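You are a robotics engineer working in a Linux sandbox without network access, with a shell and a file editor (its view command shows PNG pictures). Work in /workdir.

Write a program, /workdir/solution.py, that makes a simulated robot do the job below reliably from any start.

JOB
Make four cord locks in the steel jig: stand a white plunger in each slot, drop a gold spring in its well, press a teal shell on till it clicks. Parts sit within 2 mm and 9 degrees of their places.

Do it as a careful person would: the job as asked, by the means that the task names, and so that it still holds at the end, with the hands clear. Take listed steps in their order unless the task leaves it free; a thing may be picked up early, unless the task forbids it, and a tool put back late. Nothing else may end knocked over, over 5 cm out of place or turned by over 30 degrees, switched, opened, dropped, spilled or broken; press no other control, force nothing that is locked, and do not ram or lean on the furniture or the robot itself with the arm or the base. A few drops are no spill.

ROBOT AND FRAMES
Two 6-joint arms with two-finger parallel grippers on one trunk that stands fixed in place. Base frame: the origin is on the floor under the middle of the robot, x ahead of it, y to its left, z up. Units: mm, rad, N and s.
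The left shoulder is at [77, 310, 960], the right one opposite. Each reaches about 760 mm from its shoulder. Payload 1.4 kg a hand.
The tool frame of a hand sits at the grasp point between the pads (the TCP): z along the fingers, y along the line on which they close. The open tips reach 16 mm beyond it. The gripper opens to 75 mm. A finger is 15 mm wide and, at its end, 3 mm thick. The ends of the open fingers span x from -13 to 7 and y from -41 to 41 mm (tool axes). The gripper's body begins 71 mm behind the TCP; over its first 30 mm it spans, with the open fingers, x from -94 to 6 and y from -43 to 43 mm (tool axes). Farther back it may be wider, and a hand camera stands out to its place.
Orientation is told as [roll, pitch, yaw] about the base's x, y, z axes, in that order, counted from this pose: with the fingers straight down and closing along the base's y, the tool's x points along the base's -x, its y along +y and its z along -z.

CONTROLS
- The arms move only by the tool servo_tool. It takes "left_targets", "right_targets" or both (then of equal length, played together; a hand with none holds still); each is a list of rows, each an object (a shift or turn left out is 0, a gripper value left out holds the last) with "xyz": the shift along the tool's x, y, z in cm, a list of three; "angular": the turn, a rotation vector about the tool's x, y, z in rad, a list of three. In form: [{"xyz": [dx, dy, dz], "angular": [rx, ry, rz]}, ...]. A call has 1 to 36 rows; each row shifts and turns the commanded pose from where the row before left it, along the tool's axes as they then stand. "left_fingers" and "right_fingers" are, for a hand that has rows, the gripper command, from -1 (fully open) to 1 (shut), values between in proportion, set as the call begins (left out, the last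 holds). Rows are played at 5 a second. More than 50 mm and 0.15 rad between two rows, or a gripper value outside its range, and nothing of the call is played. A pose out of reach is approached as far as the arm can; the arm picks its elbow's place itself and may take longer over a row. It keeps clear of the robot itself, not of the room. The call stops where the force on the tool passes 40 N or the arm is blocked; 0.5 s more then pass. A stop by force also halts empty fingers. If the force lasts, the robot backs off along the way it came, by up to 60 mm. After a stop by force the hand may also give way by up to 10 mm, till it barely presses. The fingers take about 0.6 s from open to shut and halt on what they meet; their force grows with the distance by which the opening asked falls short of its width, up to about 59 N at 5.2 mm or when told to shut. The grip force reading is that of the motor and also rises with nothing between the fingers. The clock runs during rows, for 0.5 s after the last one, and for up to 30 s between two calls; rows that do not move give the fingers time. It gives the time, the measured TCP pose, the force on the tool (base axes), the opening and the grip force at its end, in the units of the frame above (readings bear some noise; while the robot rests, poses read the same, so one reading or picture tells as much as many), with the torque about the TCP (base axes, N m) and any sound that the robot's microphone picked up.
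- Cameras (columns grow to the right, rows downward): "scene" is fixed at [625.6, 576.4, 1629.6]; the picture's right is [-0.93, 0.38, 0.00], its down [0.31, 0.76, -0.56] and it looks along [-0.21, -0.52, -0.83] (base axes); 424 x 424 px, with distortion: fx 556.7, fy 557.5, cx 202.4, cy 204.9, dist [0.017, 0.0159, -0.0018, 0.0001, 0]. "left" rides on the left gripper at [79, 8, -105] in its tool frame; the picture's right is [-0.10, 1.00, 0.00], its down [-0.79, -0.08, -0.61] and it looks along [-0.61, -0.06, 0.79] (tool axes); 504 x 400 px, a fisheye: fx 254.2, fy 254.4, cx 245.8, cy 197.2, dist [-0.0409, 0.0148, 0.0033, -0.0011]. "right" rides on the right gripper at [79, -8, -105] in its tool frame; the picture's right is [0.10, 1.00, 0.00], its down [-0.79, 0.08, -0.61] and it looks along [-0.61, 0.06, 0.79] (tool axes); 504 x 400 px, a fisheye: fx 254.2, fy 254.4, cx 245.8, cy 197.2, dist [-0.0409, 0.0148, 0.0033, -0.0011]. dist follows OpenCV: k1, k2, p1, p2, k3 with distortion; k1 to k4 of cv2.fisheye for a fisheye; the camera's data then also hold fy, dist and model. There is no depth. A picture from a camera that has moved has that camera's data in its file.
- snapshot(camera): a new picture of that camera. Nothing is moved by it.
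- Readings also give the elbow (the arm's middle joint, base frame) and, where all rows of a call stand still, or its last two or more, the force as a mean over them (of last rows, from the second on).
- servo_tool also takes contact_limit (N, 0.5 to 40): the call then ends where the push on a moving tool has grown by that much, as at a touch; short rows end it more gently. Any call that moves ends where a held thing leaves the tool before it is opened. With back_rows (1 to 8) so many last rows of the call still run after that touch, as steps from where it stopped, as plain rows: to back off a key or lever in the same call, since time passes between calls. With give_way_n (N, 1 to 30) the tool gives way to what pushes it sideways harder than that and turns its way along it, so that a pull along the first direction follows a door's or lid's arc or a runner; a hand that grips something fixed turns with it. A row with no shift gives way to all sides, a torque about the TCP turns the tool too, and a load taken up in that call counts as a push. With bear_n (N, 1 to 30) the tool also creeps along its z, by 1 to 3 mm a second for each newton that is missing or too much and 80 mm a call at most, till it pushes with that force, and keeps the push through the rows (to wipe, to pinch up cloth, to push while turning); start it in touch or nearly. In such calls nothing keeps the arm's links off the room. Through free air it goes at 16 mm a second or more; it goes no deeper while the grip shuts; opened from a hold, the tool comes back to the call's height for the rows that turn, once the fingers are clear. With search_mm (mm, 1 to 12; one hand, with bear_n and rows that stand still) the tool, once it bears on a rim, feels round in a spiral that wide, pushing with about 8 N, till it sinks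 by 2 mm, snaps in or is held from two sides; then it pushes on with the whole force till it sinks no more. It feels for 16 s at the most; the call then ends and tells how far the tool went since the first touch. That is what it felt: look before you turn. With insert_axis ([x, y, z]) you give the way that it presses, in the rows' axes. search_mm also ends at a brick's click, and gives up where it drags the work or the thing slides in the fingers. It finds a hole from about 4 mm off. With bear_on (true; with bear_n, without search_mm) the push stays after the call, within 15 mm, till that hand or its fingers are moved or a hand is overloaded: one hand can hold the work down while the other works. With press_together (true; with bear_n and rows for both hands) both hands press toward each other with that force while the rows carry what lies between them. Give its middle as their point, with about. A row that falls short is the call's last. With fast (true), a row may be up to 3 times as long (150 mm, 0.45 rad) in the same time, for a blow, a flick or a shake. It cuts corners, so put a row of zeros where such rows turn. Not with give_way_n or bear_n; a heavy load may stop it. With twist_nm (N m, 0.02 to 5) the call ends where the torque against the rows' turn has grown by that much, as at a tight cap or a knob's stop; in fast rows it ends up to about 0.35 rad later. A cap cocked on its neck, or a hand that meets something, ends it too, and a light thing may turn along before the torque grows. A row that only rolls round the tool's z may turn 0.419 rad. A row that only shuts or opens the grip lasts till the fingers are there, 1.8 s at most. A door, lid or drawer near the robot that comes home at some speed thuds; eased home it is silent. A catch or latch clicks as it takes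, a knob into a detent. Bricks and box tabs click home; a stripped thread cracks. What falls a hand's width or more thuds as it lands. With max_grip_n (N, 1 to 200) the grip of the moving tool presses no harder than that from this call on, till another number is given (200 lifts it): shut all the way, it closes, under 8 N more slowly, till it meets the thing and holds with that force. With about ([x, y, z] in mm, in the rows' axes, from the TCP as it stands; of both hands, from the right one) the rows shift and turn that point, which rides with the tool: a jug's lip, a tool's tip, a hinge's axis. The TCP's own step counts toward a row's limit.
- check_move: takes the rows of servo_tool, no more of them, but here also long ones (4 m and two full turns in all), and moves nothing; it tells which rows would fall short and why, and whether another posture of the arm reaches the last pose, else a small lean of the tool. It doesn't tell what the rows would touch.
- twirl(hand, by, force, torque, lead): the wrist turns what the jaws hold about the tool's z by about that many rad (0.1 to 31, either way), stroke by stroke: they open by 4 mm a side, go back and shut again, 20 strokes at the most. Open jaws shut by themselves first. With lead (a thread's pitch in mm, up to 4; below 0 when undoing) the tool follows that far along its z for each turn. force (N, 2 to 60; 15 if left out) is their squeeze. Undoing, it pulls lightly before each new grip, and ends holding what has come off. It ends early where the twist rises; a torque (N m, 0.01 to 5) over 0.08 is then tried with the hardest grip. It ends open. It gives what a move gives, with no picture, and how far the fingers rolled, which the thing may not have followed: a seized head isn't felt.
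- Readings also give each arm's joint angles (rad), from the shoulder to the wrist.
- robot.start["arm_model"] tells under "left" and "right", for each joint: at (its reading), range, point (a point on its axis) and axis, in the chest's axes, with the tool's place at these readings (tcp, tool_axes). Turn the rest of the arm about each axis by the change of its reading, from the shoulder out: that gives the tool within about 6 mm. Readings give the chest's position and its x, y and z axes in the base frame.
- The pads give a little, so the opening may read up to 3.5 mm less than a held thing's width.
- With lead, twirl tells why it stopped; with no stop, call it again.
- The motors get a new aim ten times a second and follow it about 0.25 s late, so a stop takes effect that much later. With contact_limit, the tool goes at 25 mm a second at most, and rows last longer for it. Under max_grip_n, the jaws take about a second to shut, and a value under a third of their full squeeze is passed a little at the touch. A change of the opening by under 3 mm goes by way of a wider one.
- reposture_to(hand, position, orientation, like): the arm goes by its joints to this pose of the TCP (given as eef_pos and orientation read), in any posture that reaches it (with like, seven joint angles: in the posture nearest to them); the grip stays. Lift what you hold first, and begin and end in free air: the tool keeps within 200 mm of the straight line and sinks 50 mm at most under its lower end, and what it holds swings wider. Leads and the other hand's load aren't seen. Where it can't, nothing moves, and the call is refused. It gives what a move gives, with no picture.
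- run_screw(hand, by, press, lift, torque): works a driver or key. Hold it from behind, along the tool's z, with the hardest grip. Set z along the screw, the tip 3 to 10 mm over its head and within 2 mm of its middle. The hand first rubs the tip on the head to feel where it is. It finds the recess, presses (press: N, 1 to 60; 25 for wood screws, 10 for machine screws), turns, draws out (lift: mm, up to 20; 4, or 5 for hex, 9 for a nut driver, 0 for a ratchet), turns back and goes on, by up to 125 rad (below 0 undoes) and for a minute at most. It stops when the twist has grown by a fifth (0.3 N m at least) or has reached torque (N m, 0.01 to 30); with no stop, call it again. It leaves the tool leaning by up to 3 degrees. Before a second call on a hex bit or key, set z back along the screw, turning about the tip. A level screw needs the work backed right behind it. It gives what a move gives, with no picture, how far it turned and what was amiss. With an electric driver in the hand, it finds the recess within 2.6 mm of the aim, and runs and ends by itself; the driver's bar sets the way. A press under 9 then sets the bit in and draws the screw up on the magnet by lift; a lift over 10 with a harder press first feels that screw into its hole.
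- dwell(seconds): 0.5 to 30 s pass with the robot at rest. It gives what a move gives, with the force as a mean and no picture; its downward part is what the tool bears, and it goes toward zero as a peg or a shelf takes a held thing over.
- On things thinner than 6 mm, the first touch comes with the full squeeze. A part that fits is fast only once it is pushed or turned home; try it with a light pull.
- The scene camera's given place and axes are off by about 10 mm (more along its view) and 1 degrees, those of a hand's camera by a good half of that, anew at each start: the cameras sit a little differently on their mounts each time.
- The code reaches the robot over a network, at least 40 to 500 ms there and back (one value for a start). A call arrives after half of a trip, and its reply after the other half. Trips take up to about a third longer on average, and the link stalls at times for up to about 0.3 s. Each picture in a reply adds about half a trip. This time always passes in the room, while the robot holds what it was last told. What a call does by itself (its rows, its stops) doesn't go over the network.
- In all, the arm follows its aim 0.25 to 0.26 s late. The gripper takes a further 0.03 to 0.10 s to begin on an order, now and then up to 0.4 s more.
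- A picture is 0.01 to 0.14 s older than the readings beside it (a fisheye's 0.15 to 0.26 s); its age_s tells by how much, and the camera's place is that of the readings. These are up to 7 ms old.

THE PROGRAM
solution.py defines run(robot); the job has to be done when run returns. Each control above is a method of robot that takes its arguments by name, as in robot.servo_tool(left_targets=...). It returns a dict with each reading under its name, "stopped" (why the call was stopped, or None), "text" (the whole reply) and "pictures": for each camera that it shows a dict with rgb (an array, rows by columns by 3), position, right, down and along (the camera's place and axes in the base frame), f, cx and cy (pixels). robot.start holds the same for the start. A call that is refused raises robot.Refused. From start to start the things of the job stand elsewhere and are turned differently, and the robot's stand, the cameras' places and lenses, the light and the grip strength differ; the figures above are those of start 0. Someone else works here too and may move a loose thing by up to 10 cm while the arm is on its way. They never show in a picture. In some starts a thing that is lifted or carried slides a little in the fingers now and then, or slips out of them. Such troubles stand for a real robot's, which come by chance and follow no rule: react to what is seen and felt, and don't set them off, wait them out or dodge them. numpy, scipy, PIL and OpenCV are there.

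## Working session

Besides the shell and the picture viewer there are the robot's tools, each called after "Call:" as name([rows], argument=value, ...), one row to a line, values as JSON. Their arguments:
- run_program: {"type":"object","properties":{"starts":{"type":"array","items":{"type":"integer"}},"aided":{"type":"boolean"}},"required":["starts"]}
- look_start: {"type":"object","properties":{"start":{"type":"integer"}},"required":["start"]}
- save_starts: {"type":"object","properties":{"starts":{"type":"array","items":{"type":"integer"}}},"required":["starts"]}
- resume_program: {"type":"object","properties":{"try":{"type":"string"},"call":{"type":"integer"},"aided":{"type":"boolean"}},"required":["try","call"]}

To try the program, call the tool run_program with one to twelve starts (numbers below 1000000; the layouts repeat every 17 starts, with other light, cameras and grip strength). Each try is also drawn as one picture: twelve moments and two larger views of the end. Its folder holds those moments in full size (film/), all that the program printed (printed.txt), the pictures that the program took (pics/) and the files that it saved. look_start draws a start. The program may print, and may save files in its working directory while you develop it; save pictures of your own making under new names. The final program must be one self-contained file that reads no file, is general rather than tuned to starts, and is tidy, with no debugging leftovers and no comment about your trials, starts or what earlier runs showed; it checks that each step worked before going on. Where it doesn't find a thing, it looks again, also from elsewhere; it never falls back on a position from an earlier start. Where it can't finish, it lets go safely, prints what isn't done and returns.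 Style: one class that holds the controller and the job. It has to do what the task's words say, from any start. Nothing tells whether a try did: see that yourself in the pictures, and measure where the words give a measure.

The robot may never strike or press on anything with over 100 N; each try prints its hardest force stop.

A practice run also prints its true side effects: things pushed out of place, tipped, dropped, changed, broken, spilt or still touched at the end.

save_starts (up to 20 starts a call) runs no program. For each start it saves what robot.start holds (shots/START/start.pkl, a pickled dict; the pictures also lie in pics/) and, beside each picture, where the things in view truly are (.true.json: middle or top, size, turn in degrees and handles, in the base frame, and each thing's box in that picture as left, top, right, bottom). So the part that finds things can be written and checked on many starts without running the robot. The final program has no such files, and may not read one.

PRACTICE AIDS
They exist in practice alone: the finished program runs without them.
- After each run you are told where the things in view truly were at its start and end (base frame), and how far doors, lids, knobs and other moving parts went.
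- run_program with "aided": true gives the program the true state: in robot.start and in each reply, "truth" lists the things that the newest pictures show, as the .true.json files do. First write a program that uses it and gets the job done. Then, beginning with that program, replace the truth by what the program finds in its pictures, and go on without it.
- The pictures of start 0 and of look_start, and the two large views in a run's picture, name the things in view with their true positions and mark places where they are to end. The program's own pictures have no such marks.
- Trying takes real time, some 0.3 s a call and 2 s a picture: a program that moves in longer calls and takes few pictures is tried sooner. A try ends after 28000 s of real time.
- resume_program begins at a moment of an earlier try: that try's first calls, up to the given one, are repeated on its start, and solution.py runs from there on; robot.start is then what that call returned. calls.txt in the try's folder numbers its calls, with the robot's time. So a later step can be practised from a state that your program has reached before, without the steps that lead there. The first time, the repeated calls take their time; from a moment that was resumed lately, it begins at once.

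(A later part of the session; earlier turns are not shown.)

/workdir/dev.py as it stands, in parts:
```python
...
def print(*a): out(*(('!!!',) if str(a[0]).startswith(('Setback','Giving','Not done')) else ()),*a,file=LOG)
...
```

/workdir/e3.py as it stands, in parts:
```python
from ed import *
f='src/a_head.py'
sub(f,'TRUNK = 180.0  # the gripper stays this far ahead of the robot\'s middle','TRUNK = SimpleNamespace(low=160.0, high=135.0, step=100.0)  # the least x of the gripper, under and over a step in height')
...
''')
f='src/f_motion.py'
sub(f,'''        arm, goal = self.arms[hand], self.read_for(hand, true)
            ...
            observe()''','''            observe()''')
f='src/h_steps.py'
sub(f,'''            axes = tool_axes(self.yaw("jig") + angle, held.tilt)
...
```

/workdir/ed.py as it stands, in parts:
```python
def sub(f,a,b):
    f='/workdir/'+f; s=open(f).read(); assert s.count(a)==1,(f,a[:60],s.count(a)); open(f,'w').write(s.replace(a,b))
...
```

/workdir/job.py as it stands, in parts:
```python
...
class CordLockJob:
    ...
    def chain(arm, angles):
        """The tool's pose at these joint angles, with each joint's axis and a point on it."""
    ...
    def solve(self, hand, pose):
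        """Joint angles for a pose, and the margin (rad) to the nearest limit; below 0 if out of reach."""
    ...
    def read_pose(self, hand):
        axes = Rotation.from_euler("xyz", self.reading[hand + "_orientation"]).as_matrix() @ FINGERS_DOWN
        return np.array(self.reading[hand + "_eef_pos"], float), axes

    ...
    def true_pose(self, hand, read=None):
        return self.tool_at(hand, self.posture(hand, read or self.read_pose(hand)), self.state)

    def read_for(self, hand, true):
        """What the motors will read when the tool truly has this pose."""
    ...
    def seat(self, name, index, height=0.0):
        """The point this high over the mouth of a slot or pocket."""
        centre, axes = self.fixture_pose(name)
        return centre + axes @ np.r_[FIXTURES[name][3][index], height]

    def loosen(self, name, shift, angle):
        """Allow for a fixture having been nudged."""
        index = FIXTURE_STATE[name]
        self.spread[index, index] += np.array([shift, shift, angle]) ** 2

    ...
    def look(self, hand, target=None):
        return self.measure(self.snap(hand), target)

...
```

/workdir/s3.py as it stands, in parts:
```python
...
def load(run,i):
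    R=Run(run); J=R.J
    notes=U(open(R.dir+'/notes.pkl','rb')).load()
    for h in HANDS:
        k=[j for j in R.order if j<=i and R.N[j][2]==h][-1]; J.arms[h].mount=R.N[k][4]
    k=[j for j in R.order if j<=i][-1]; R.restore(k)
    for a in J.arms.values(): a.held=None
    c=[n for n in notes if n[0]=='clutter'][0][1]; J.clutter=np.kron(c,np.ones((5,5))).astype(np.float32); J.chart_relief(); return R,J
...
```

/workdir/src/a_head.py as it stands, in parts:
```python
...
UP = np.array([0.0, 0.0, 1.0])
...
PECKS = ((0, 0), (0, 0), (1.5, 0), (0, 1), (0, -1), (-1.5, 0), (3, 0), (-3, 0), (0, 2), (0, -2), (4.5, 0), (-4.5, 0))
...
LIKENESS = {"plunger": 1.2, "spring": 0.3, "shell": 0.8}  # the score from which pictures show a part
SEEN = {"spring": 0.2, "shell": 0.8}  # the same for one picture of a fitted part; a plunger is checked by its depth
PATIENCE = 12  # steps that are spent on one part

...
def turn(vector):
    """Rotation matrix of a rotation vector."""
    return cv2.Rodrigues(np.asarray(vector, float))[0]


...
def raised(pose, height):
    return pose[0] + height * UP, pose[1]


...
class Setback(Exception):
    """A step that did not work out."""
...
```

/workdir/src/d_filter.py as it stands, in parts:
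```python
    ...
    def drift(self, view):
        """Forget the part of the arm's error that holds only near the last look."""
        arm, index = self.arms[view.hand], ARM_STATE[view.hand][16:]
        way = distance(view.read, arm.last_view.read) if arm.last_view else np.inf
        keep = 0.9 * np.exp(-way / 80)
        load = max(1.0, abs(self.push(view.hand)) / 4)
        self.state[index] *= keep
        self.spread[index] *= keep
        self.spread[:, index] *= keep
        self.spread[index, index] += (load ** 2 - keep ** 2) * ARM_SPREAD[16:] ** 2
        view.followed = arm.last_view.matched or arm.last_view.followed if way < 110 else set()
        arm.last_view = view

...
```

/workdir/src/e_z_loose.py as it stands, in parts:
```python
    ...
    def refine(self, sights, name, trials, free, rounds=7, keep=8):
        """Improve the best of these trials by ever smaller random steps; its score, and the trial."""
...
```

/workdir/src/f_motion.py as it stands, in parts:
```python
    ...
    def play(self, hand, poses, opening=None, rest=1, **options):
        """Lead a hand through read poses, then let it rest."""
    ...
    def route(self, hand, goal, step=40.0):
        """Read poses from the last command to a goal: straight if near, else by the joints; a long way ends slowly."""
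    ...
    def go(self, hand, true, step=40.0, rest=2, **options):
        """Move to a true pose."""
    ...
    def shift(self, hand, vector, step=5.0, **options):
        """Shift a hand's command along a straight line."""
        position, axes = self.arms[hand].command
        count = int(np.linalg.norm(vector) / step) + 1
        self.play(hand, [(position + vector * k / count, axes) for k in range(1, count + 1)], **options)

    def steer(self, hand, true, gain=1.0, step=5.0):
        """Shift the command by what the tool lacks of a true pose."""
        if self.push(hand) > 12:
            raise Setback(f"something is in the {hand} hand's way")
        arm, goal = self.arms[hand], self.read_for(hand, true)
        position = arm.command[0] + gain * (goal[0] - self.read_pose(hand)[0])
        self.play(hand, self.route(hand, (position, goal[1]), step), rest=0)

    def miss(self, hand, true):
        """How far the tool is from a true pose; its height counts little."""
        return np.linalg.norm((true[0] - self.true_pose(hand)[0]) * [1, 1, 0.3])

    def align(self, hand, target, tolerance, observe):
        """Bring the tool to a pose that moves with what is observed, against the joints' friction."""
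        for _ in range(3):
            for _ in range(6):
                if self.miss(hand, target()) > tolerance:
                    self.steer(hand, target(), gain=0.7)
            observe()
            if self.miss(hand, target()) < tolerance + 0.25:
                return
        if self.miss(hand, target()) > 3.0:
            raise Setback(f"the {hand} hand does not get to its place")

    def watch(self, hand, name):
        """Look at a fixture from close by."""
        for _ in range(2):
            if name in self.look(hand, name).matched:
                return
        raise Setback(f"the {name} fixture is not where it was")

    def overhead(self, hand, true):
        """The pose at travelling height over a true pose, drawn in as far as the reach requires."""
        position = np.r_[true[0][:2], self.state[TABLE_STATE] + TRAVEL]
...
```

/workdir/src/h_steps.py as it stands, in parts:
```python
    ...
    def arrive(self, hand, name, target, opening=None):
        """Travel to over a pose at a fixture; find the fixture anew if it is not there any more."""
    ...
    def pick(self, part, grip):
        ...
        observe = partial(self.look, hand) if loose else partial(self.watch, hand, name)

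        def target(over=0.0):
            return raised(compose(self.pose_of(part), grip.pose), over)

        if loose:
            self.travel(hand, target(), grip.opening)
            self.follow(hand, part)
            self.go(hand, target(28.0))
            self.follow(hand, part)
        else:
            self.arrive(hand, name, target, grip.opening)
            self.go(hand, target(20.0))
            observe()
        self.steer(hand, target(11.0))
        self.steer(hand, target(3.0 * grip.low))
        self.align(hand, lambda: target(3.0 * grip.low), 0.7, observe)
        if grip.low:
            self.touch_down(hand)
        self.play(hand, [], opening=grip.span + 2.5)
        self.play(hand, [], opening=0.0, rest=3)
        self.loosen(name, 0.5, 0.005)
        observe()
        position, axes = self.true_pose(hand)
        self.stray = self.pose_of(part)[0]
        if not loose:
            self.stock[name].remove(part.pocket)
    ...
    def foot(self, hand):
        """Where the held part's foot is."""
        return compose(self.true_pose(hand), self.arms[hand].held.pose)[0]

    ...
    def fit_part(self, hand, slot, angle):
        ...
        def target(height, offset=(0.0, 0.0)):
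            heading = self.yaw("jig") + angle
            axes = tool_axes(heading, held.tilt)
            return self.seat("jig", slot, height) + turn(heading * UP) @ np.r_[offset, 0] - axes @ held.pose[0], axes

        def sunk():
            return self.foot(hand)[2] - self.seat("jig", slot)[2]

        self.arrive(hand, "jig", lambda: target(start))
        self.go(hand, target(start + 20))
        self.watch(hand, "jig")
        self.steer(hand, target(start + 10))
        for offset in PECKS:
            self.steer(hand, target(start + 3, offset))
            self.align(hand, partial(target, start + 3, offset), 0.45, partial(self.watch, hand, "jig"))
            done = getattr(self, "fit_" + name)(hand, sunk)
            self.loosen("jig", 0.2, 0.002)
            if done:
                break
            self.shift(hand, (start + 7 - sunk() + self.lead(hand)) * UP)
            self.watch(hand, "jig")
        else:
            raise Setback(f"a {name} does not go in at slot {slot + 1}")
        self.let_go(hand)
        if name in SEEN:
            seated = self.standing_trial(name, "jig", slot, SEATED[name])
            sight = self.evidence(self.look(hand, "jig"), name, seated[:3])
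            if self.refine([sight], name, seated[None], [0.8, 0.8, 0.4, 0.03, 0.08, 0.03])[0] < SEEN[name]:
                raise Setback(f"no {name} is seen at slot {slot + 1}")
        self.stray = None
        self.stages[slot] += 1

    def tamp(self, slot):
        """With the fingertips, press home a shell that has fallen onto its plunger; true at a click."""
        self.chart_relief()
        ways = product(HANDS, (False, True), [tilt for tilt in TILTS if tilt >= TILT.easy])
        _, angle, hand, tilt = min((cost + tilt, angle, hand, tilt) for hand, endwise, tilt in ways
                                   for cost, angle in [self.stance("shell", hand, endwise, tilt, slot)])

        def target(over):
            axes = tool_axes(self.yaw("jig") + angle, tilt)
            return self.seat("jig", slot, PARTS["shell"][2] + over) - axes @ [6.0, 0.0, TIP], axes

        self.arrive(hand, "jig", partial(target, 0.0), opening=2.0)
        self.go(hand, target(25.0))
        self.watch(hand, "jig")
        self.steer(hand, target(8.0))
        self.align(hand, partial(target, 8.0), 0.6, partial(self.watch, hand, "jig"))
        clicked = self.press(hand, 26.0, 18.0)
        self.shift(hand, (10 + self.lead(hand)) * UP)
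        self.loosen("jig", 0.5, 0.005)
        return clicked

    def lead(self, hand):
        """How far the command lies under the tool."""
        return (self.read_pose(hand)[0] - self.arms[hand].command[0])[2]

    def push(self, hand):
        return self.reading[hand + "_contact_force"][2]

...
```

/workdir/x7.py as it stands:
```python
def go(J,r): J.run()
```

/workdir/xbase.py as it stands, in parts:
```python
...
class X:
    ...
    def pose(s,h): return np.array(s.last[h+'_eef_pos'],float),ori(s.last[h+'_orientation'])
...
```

```bash
cd /workdir; python3 - <<'E'
import pickle,glob,numpy as np
F=[]
for d in glob.glob('runs/020_start*'):
    log=pickle.load(open(d+'/log.pkl','rb'))
    for n,k,r in log[1:]:
        h='left' if 'left_targets' in k else 'right'
        if len(k[h+'_targets'])<=2: F.append(r[h+'_contact_force'][2])
print(len(F),np.percentile(F,[0,1,50,90,99,100]))
E
cp -r src src_bak4; python3 - <<'E'
from ed import *
sub('src/f_motion.py','''    def steer(self, hand, true, gain=1.0, step=5.0):
        """Shift the command by what the tool lacks of a true pose."""
        if self.push(hand) > 12:
            raise Setback(f"something is in the {hand} hand's way")
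        arm, goal = self.arms[hand], self.read_for(hand, true)
        position = arm.command[0] + gain * (goal[0] - self.read_pose(hand)[0])
        self.play(hand, self.route(hand, (position, goal[1]), step), rest=0)

    def miss(self, hand, true):
        """How far the tool is from a true pose; its height counts little."""
        return np.linalg.norm((true[0] - self.true_pose(hand)[0]) * [1, 1, 0.3])

    def align(self, hand, target, tolerance, observe):
        """Bring the tool to a pose that moves with what is observed, against the joints' friction."""
        for _ in range(3):
            for _ in range(6):
                if self.miss(hand, target()) > tolerance:
                    self.steer(hand, target(), gain=0.7)
            observe()
            if self.miss(hand, target()) < tolerance + 0.25:
                return
        if self.miss(hand, target()) > 3.0:
            raise Setback(f"the {hand} hand does not get to its place")

    def watch(self, hand, name):
        """Look at a fixture from close by."""
        for _ in range(2):
            if name in self.look(hand, name).matched:
                return
        raise Setback(f"the {name} fixture is not where it was")
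''','''    def steer(self, hand, true):
        """Shift the command by what the tool lacks of a true pose."""
        if self.push(hand) > 12:
            raise Setback(f"something is in the {hand} hand's way")
        goal = self.read_for(hand, true)
        position = self.arms[hand].command[0] + goal[0] - self.read_pose(hand)[0]
        self.play(hand, self.route(hand, (position, goal[1]), 5.0), rest=0)

    def lower(self, hand, true):
        """Sink to a true pose in short steps. The wrist takes out the sideways miss, as it sticks less than the arm."""
        arm = self.arms[hand]
        for _ in range(10):
            miss = np.clip(true[0] - self.true_pose(hand)[0], -2.5, 2.5)
            if miss[2] > -0.6 or self.push(hand) > 6:
                return
            _, axes, points = self.chain(arm, self.solve(hand, arm.command)[0])
            slopes = np.cross(axes[3:5], arm.command[0] - points[3:5])
            bends = 0.8 * np.linalg.solve(slopes.T[:2], miss[:2])
            position = arm.command[0] + np.r_[bends @ slopes[:, :2], bends @ slopes[:, 2] + miss[2]]
            self.play(hand, [(position, turn(bends @ axes[3:5]) @ arm.command[1])], rest=0)

    def approach(self, hand, target, observe):
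        """Come down onto a pose that moves with what is observed on the way."""
        self.steer(hand, raised(target(), 11.0))
        self.lower(hand, raised(target(), 5.0))
        observe()
        self.lower(hand, target())

    def study(self, hand, name):
        """Look at a fixture, and once more after a rest if the picture does not match."""
        if name not in (view := self.look(hand, name)).matched:
            self.play(hand, [], rest=5)
            view = self.look(hand, name)
        return view

    def watch(self, hand, name):
        if name not in self.study(hand, name).matched:
            raise Setback(f"the {name} fixture is not where it was")
''')
sub('src/f_motion.py','position = arm.command[0] + np.r_[bends @ slopes[:, :2], bends @ slopes[:, 2] + miss[2]]','position = arm.command[0] + bends @ slopes + miss[2] * UP')
sub('src/h_steps.py','''            if name in self.look(hand, name).matched:
                return
            self.play(hand, [], rest=5)
            if name in (view := self.look(hand, name)).matched:
                return
''','''            if name in (view := self.study(hand, name)).matched:
                return
''')
sub('src/h_steps.py','''        self.steer(hand, target(11.0))
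        self.steer(hand, target(3.0 * grip.low))
        self.align(hand, lambda: target(3.0 * grip.low), 0.7, observe)
        if grip.low:
''','''        self.approach(hand, partial(target, 3.0 * grip.low), observe)
        if np.linalg.norm(target(3.0 * grip.low)[0] - self.true_pose(hand)[0]) > 4.0:
            raise Setback(f"the {hand} hand does not get to a {name}")
        if grip.low:
''')
sub('src/h_steps.py','''        def sunk():
            return self.foot(hand)[2] - self.seat("jig", slot)[2]

        self.arrive(hand, "jig", lambda: target(start))
        self.go(hand, target(start + 20))
        self.watch(hand, "jig")
        self.steer(hand, target(start + 10))
        for offset in PECKS:
            self.steer(hand, target(start + 3, offset))
            self.align(hand, partial(target, start + 3, offset), 0.45, partial(self.watch, hand, "jig"))
            done = getattr(self, "fit_" + name)(hand, sunk)
            self.loosen("jig", 0.2, 0.002)
            if done:
                break
            self.shift(hand, (start + 7 - sunk() + self.lead(hand)) * UP)
            self.watch(hand, "jig")
        else:
''','''        def sunk():
            return self.foot(hand)[2] - self.seat("jig", slot)[2]

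        self.arrive(hand, "jig", partial(target, start))
        self.go(hand, target(start + 20))
        for offset in PECKS:
            self.watch(hand, "jig")
            self.approach(hand, partial(target, start, offset), partial(self.watch, hand, "jig"))
            done = getattr(self, "fit_" + name)(hand, sunk)
            self.loosen("jig", 0.2, 0.002)
            if done and (name != "spring" or np.linalg.norm((self.foot(hand) - self.seat("jig", slot))[:2]) < 4.0):
                break
            self.shift(hand, (start + 14 - sunk() + self.lead(hand)) * UP)
        else:
''')
sub('src/h_steps.py','''            if self.refine([sight], name, seated[None], [0.8, 0.8, 0.4, 0.03, 0.08, 0.03])[0] < SEEN[name]:
''','''            score, trial = self.refine([sight], name, seated[None], [0.8, 0.8, 0.4, 0.03, 0.08, 0.03])
            if score < SEEN[name] or np.linalg.norm((trial - seated)[:2]) > 3.2:
''')
sub('src/h_steps.py','''        self.go(hand, target(25.0))
        self.watch(hand, "jig")
        self.steer(hand, target(8.0))
        self.align(hand, partial(target, 8.0), 0.6, partial(self.watch, hand, "jig"))
''','''        self.go(hand, target(28.0))
        self.watch(hand, "jig")
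        self.approach(hand, partial(target, 8.0), partial(self.watch, hand, "jig"))
''')
sub('src/a_head.py','SEEN = {"spring": 0.2, "shell": 0.8}','SEEN = {"spring": 0.2, "shell": 0.6}')
sub('src/a_head.py','PATIENCE = 12','PATIENCE = 16')
sub('src/d_filter.py','load = max(1.0, abs(self.push(view.hand)) / 4)','load = max(2.5 if way < 5 and not arm.last_view.matched else 1.0, abs(self.push(view.hand)) / 4)')
E
grep -n 'align\|self.miss(' src/*.py; sh mk.sh x7.py; cat src/e_z_loose.py
```

```text
979 [-1.7 -1.   0.7  1.5  2.1  2.6]
    # ---------------------------------------------------------------- the table

    def solids(self):
        """The fixtures and the parts that stand in them, each as a frame and two corners of a box."""
        return [(self.fixture_pose(name), corners) for name, size in FIXTURES.items()
                for corners in [(BOX - UP) * size[:3]] + [corners for _, corners in self.standing(name)]]

    def cast(self, eye, rays):
        """How far rays go, and what they meet: 0 the table, 1 the side of a known thing, 2 its top."""
        depth, face = (self.state[TABLE_STATE] - eye[..., 2]) / np.minimum(rays[..., 2], -0.01), 0
        for (centre, axes), corners in self.solids():
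            low, high = ((corner - (eye - centre) @ axes) / (rays @ axes + 1e-9) for corner in corners)
            enter, leave = np.minimum(low, high).max(-1), np.maximum(low, high).min(-1)
            meets = (enter > 0) & (enter < np.minimum(leave, depth))
            depth, face = np.where(meets, enter, depth), np.where(meets, 1 + (enter == high[..., 2]), face)
        return depth, face

    def level(self, points):
        """Height of the table or the known thing under these points."""
        return 2000 - self.cast(points * [1, 1, 0] + 2000 * UP, -UP)[0]

    def gaps(self, points):
        """How far points lie beside each fixture."""
        poses = [self.fixture_pose(name) for name in FIXTURES]
        return np.array([np.linalg.norm(np.maximum(np.abs((points - centre) @ axes)[..., :2] - np.divide(size[:2], 2), 0), axis=-1)
                         for (centre, axes), size in zip(poses, FIXTURES.values())])

    def nearest_fixture(self, point):
        return list(FIXTURES)[np.argmin(self.gaps(point))]

    def balance(self, view, camera):
        """A picture's depths, the faces that it shows, its colours with the fixtures grey, and the table's colour."""
        rays = self.rays(view, camera, np.moveaxis(np.indices(view.free.shape)[::-1], 0, -1))
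        depth, faces = self.cast(camera[0], rays)
        image, fixture, near = cv2.GaussianBlur(view.image, (0, 0), 0.7), faces > 0, (view.free > 0) & (rays[..., 2] < -0.3)
        if (fixture & near).sum() > 300:
            grey = np.median(image[fixture & near], 0) + 1
            image = np.float32(image * grey.mean() / grey)
        around = near & ~fixture & (cv2.dilate(np.uint8(fixture), np.ones((41, 41))) > 0)
        return depth, faces, image, np.median(image[around if around.sum() > 1000 else near], 0)

    def chart_clutter(self):
        """Map how high other things may stand: up to where the pictures show bare table behind them."""
        ground = np.moveaxis(np.mgrid[2:CHART:5, 2 - CHART:CHART:5, 0:1][..., 0], 0, -1) + self.state[TABLE_STATE] * UP
        points = ground + np.arange(0, CLUTTER, 10.0)[:, None, None, None] * UP
        gaps = self.gaps(ground).min(0)
        bare, count = 0.02 * (gaps < 45), 0.02
        for view in self.overviews:
            camera = self.camera_at(view.hand, view.posture, self.state)
            depth, faces, image, table = self.balance(view, camera)
            tint, usual = (colour - colour.mean(-1, keepdims=True) for colour in (image, table))
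            wood = (unit(tint) @ unit(usual) > 0.94) & (tint @ usual / (image.mean(-1) + 20) > 0.4 * usual @ usual / (table.mean() + 20))
            shown = view.free * ~ndimage.binary_dilation(faces, iterations=3) * np.minimum(1, 250 / depth) ** 3
            values = sample(np.float32(np.dstack([wood * shown, shown])), self.project(view, camera, points))
            bare, count = bare + values[..., 0], count + values[..., 1]
        heights = ndimage.grey_opening(10 * np.cumprod(bare / count < 0.4, 0).sum(0) * (gaps > 9), 2)
        self.clutter = cv2.dilate(np.kron(heights, np.ones((5, 5))).astype(np.float32), np.ones((7, 7)))

    def chart_relief(self):
        """Map the heights of the table, the fixtures and the parts in them, one cell a millimetre."""
        self.relief = np.full_like(self.clutter, self.state[TABLE_STATE])
        for (centre, axes), corners in self.solids():
            cells = (centre + np.array(list(product(*corners.T))) @ axes.T)[:, 1::-1] + [CHART, 0]
            cv2.fillConvexPoly(self.relief, cv2.convexHull(np.int32(np.round(8 * cells))), centre[2] + corners[1, 2], shift=3)

    @staticmethod
    def charted(chart, points):
        cells = np.clip(np.round(points[..., :2] + [0, CHART]).astype(int), 0, np.subtract(chart.shape, 1))
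        return chart[cells[..., 0], cells[..., 1]]

    def overlap(self, pose, opening):
        """How far the gripper has to rise to clear the table, the fixtures and the parts in them."""
        points = pose[0] + gripper_shape(opening) @ pose[1].T
        return max(0.0, 0.4 + (self.charted(self.relief, points) - points[:, 2]).max())

    def free_spots(self):
        """Points among the fixtures where the table is bare."""
        ground = np.mgrid[:CHART:10, -CHART:CHART:10, 0:1].reshape(3, -1).T + self.state[TABLE_STATE] * UP
        gaps = self.gaps(ground).min(0)
        near = ground[gaps < 30, :2]
        among = Delaunay(near).find_simplex(ground[:, :2]) >= 0
        return ground[among & (gaps > 28) & (gaps < 110) & (self.charted(cv2.dilate(self.clutter, np.ones((51, 51))), ground) == 0)]

    # ---------------------------------------------------------------- finding loose parts

    def evidence(self, view, name, place):
        """Layers of a picture: how like the part a pixel is, whether it counts, its depth, tone and edge direction."""
        anchor = self.nearest_fixture(place)
        camera = compose(self.fixture_pose(anchor), self.camera_on(view, anchor, view.state))
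        depth, faces, image, table = self.balance(view, camera)
        tones, (red, green, blue), counts = np.log(image + 20), np.moveaxis(image, -1, 0), view.free.copy()

        def usual(layer, size):
            low, span = layer.min(), np.ptp(layer) + 1e-6
            return low + cv2.medianBlur(np.uint8((layer - low) / span * 255 + 0.5), size) * span / 255

        if name == "shell":
            like = (np.minimum(green, 1.2 * blue) - red) / (green + 25) / 0.2 - 0.4
        elif name == "spring":
            yellow = image @ unit(np.cross([1, 1, 1], table)) / (green + 60) * (red > 0.9 * green)
            like = (yellow - np.maximum(usual(yellow, 21), -0.005)) / 0.04 - 0.15
        else:
            seams = cv2.morphologyEx(np.uint8(faces), cv2.MORPH_GRADIENT, np.ones((5, 5))) > 0
            white, counts = tones.min(-1), counts * ~seams
            nearest = (ndimage.distance_transform_edt((faces != face) | (counts == 0), None, False, True) for face in range(3))
            lighter = white - np.choose(faces, [usual(white[tuple(index)], 61) for index in nearest])
            like = np.minimum(lighter / 0.25 - 0.2, (0.6 - np.ptp(tones, axis=-1)) / 0.2)
        for fixture in ("jig", name):
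            for kind, corners in self.standing(fixture):
                if kind == name:
                    self.fill_hull(counts, view, relative(camera, self.fixture_pose(fixture)), list(product(*corners.T)))
        layers = np.dstack([np.clip(like, 0, 1), counts, depth, tones.mean(-1), edge_field(view.image, 0.8)])
        return SimpleNamespace(view=view, camera=camera, layers=np.float32(layers))

    def read_layers(self, sight, layers, points):
        """The layers at points in the room, with no count for points that a fixture hides, and their pixels."""
        pixels = self.project(sight.view, sight.camera, points)
        values = sample(layers, pixels)
        values[..., 1] *= np.clip((values[..., 2] - np.linalg.norm(points - sight.camera[0], axis=-1) + 4) / 3, 0, 1)
        return values, pixels @ [1, 1j]

    def resemblance(self, sights, name, trials):
        """How well the pictures show a part for each of these trials."""
        ring, tangents, rounding, flat, marks = part_shape(name)
        axes, scores, weights = Rotation.from_euler("ZXY", trials[:, 3:]).as_matrix(), 0.0, 0.0
        for sight in sights:
            toward = unit(sight.camera[0] - trials[:, :3])
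            if name == "spring":  # being round, it always faces the camera
                axes[..., 0] = unit(np.cross(toward, axes[..., 2]))
                axes[..., 1] = np.cross(axes[..., 2], axes[..., 0])
            eye = np.einsum("ni,nij->nj", toward, axes)
            normals = np.cross(eye[:, None] * np.copysign(1, eye[:, None, 1:2]), tangents)
            lengths, normals = np.linalg.norm(normals, axis=-1) + 0.1, unit(normals)
            rim = ring + flat * np.tanh(6 * normals) + rounding * normals
            local = np.hstack([0.5 * rim, rim - 1.2 * normals, rim, rim + 1.6 * normals,
                               np.tile(marks[:, 1:].reshape(-1, 3), (len(trials), 1, 1))])
            values, pixels = self.read_layers(sight, sight.layers, trials[:, None, :3] + local @ axes.transpose(0, 2, 1))
            core, inner, edge, outer, spots = np.split(values, len(ring) * np.arange(1, 5), 1)
            across = np.exp(2j * np.angle(np.subtract(*np.split(pixels, len(ring) * np.arange(1, 5), 1)[1::2])))
            straight = edge[..., 4] * across.real + edge[..., 5] * across.imag
            weight = lengths / lengths.sum(1, keepdims=True) * np.minimum(inner[..., 1], edge[..., 1])
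            score = 0.4 * core[..., 0] + 0.6 * inner[..., 0] - 0.7 * outer[..., 0] * outer[..., 1] + EDGE_TRUST[name] * straight
            spots = spots.reshape(len(trials), len(marks), 5, 6)
            darker = np.tanh((np.sort(spots[:, :, 1:, 3])[..., 2] - spots[:, :, 0, 3]) / 0.35)
            facing = np.clip((eye @ marks[:, 0].T - 0.2) / 0.4, 0, 1) * spots[:, :, 0, 1]
            scores = scores + (weight * score).sum(1) + 0.25 * (facing * (darker - 0.4)).sum(1)
            weights = weights + 0.3 + 0.7 * weight.sum(1)
        return scores / weights

    def refine(self, sights, name, trials, free, rounds=7, keep=8):
        """Improve the best of these trials by ever smaller random steps; its score, and the trial."""
        random = np.random.default_rng(0)
        for size in 0.72 ** np.arange(rounds + 1):
            scores = self.resemblance(sights, name, trials) - 0.12 * np.sin(2 * trials[:, 4]) ** 2
            best = trials[np.argsort(-scores)[:keep]]
            steps = random.normal(0, size * np.array(free), (30 * keep, 6)) * (random.random((30 * keep, 6)) < 0.7)
            trials = np.vstack([best, np.resize(best, steps.shape) + steps])
        return scores.max(), best[0]

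    def candidates(self, sights, name, middle, radius):
        """Points about a place, clear of the clutter, where the pictures agree on something like the part."""
        steps = np.arange(-radius, radius + 1, 2.0)
        ground = np.stack(np.broadcast_arrays(middle[0] + steps, middle[1] + steps[:, None], 0.0), -1)
        points = ground + (self.level(ground) + np.array([2.0, 6.0, 11.0, 16.0])[:, None, None])[..., None] * UP
        total, count = 0.0, 0.5
        for sight in sights:
            like, counts, depth = np.moveaxis(sight.layers[..., :3], -1, 0)
            if name == "plunger":
                like = (like + np.linalg.norm(sight.layers[..., 4:], axis=-1)) / 2
            blob = cv2.GaussianBlur(like * counts, (0, 0), PARTS[name][0] / 6 + 1)
            values = self.read_layers(sight, np.dstack([blob, counts, depth]), points)[0]
            total, count = total + np.sqrt(values[..., 0]) * values[..., 1], count + values[..., 1]
        score, points, found = (total / count * (self.charted(self.clutter, ground) == 0)).ravel(), points.reshape(-1, 3), []
        while len(found) < 14 and score.max() > 0.2:
            found.append(points[np.argmax(score)])
            score[np.linalg.norm((points - found[-1])[:, :2], axis=1) < 4 + PARTS[name][0] / 3] = 0
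        return found

    def locate(self, sights, name, seeds):
        """The score and the trial of the likeliest loose part about these points."""
        def possible(fit):
            centre, axes = trial_pose(fit[1])
            return centre[2] - extent(name, axes[2]) > self.state[TABLE_STATE] - 6 and not self.charted(self.clutter, centre)

        random, fits = np.random.default_rng(0), []
        for seed in seeds:
            trials = np.c_[random.normal(seed, 1 + PARTS[name][0] / 12, (1500, 3)), random.uniform(-np.pi, np.pi, (1500, 3))]
            standing, cocked, lying = np.split(trials, 3)
            standing[:, 4:], cocked[:, 4], lying[:, 4] = 0.0, 0.0, np.pi / 2
            lying[:, 2] = self.level(lying[:, :3]) + PARTS[name][1] / 2
            fits += [self.refine(sights, name, some, [2, 2, 2, 0.2, 0.05, 0.25], 2, 5) for some in (standing, cocked, lying)]
        fits = [self.refine(sights, name, trial + flip[None], [1.5, 1.5, 1.5, 0.15, 0.15, 0.25])
                for _, trial in sorted(filter(possible, fits), key=lambda fit: -fit[0])[:4] for flip in FLIPS]
        return max(filter(possible, fits), key=lambda fit: fit[0], default=(0.0, None))

    def settle(self, name, trial):
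        """Correct a trial by what is known of how a part comes to rest."""
        trial = trial.copy()
        if name == "spring":
            axis = trial_pose(trial)[1][:, 2]
            trial[3:] = heading_of(np.copysign(1, axis[2]) * axis), 0.0, np.arccos(abs(axis[2]))
        square = np.round(trial[4:] / (np.pi / 2))
        rested = np.r_[trial[:4], square * np.pi / 2]
        if square[0] % 2:
            rested[5] = trial[5]
        rested[2] = self.level(trial[:3]) + extent(name, trial_pose(rested)[1][2])
        return rested if np.all(np.abs(rested - trial)[[2, 4, 5]] < [7.5 if square[0] % 2 == 0 else 5.0, 0.45, 0.45]) else trial

    def homes(self, name, slots):
        """The empty pockets and slots for a part, each with the trial of a part that stands there."""
        places = [("jig", slot, SEATED[name]) for slot in slots]
        places += [(name, pocket, -PARTS[name][3]) for pocket in range(4) if pocket not in self.stock[name]]
        return [(fixture, index, self.standing_trial(name, fixture, index, foot)) for fixture, index, foot in places]

    def standing_trial(self, name, fixture, index, foot):
        return np.r_[self.seat(fixture, index, foot + PARTS[name][2] / 2), self.yaw(fixture), 0.0, 0.0]
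```

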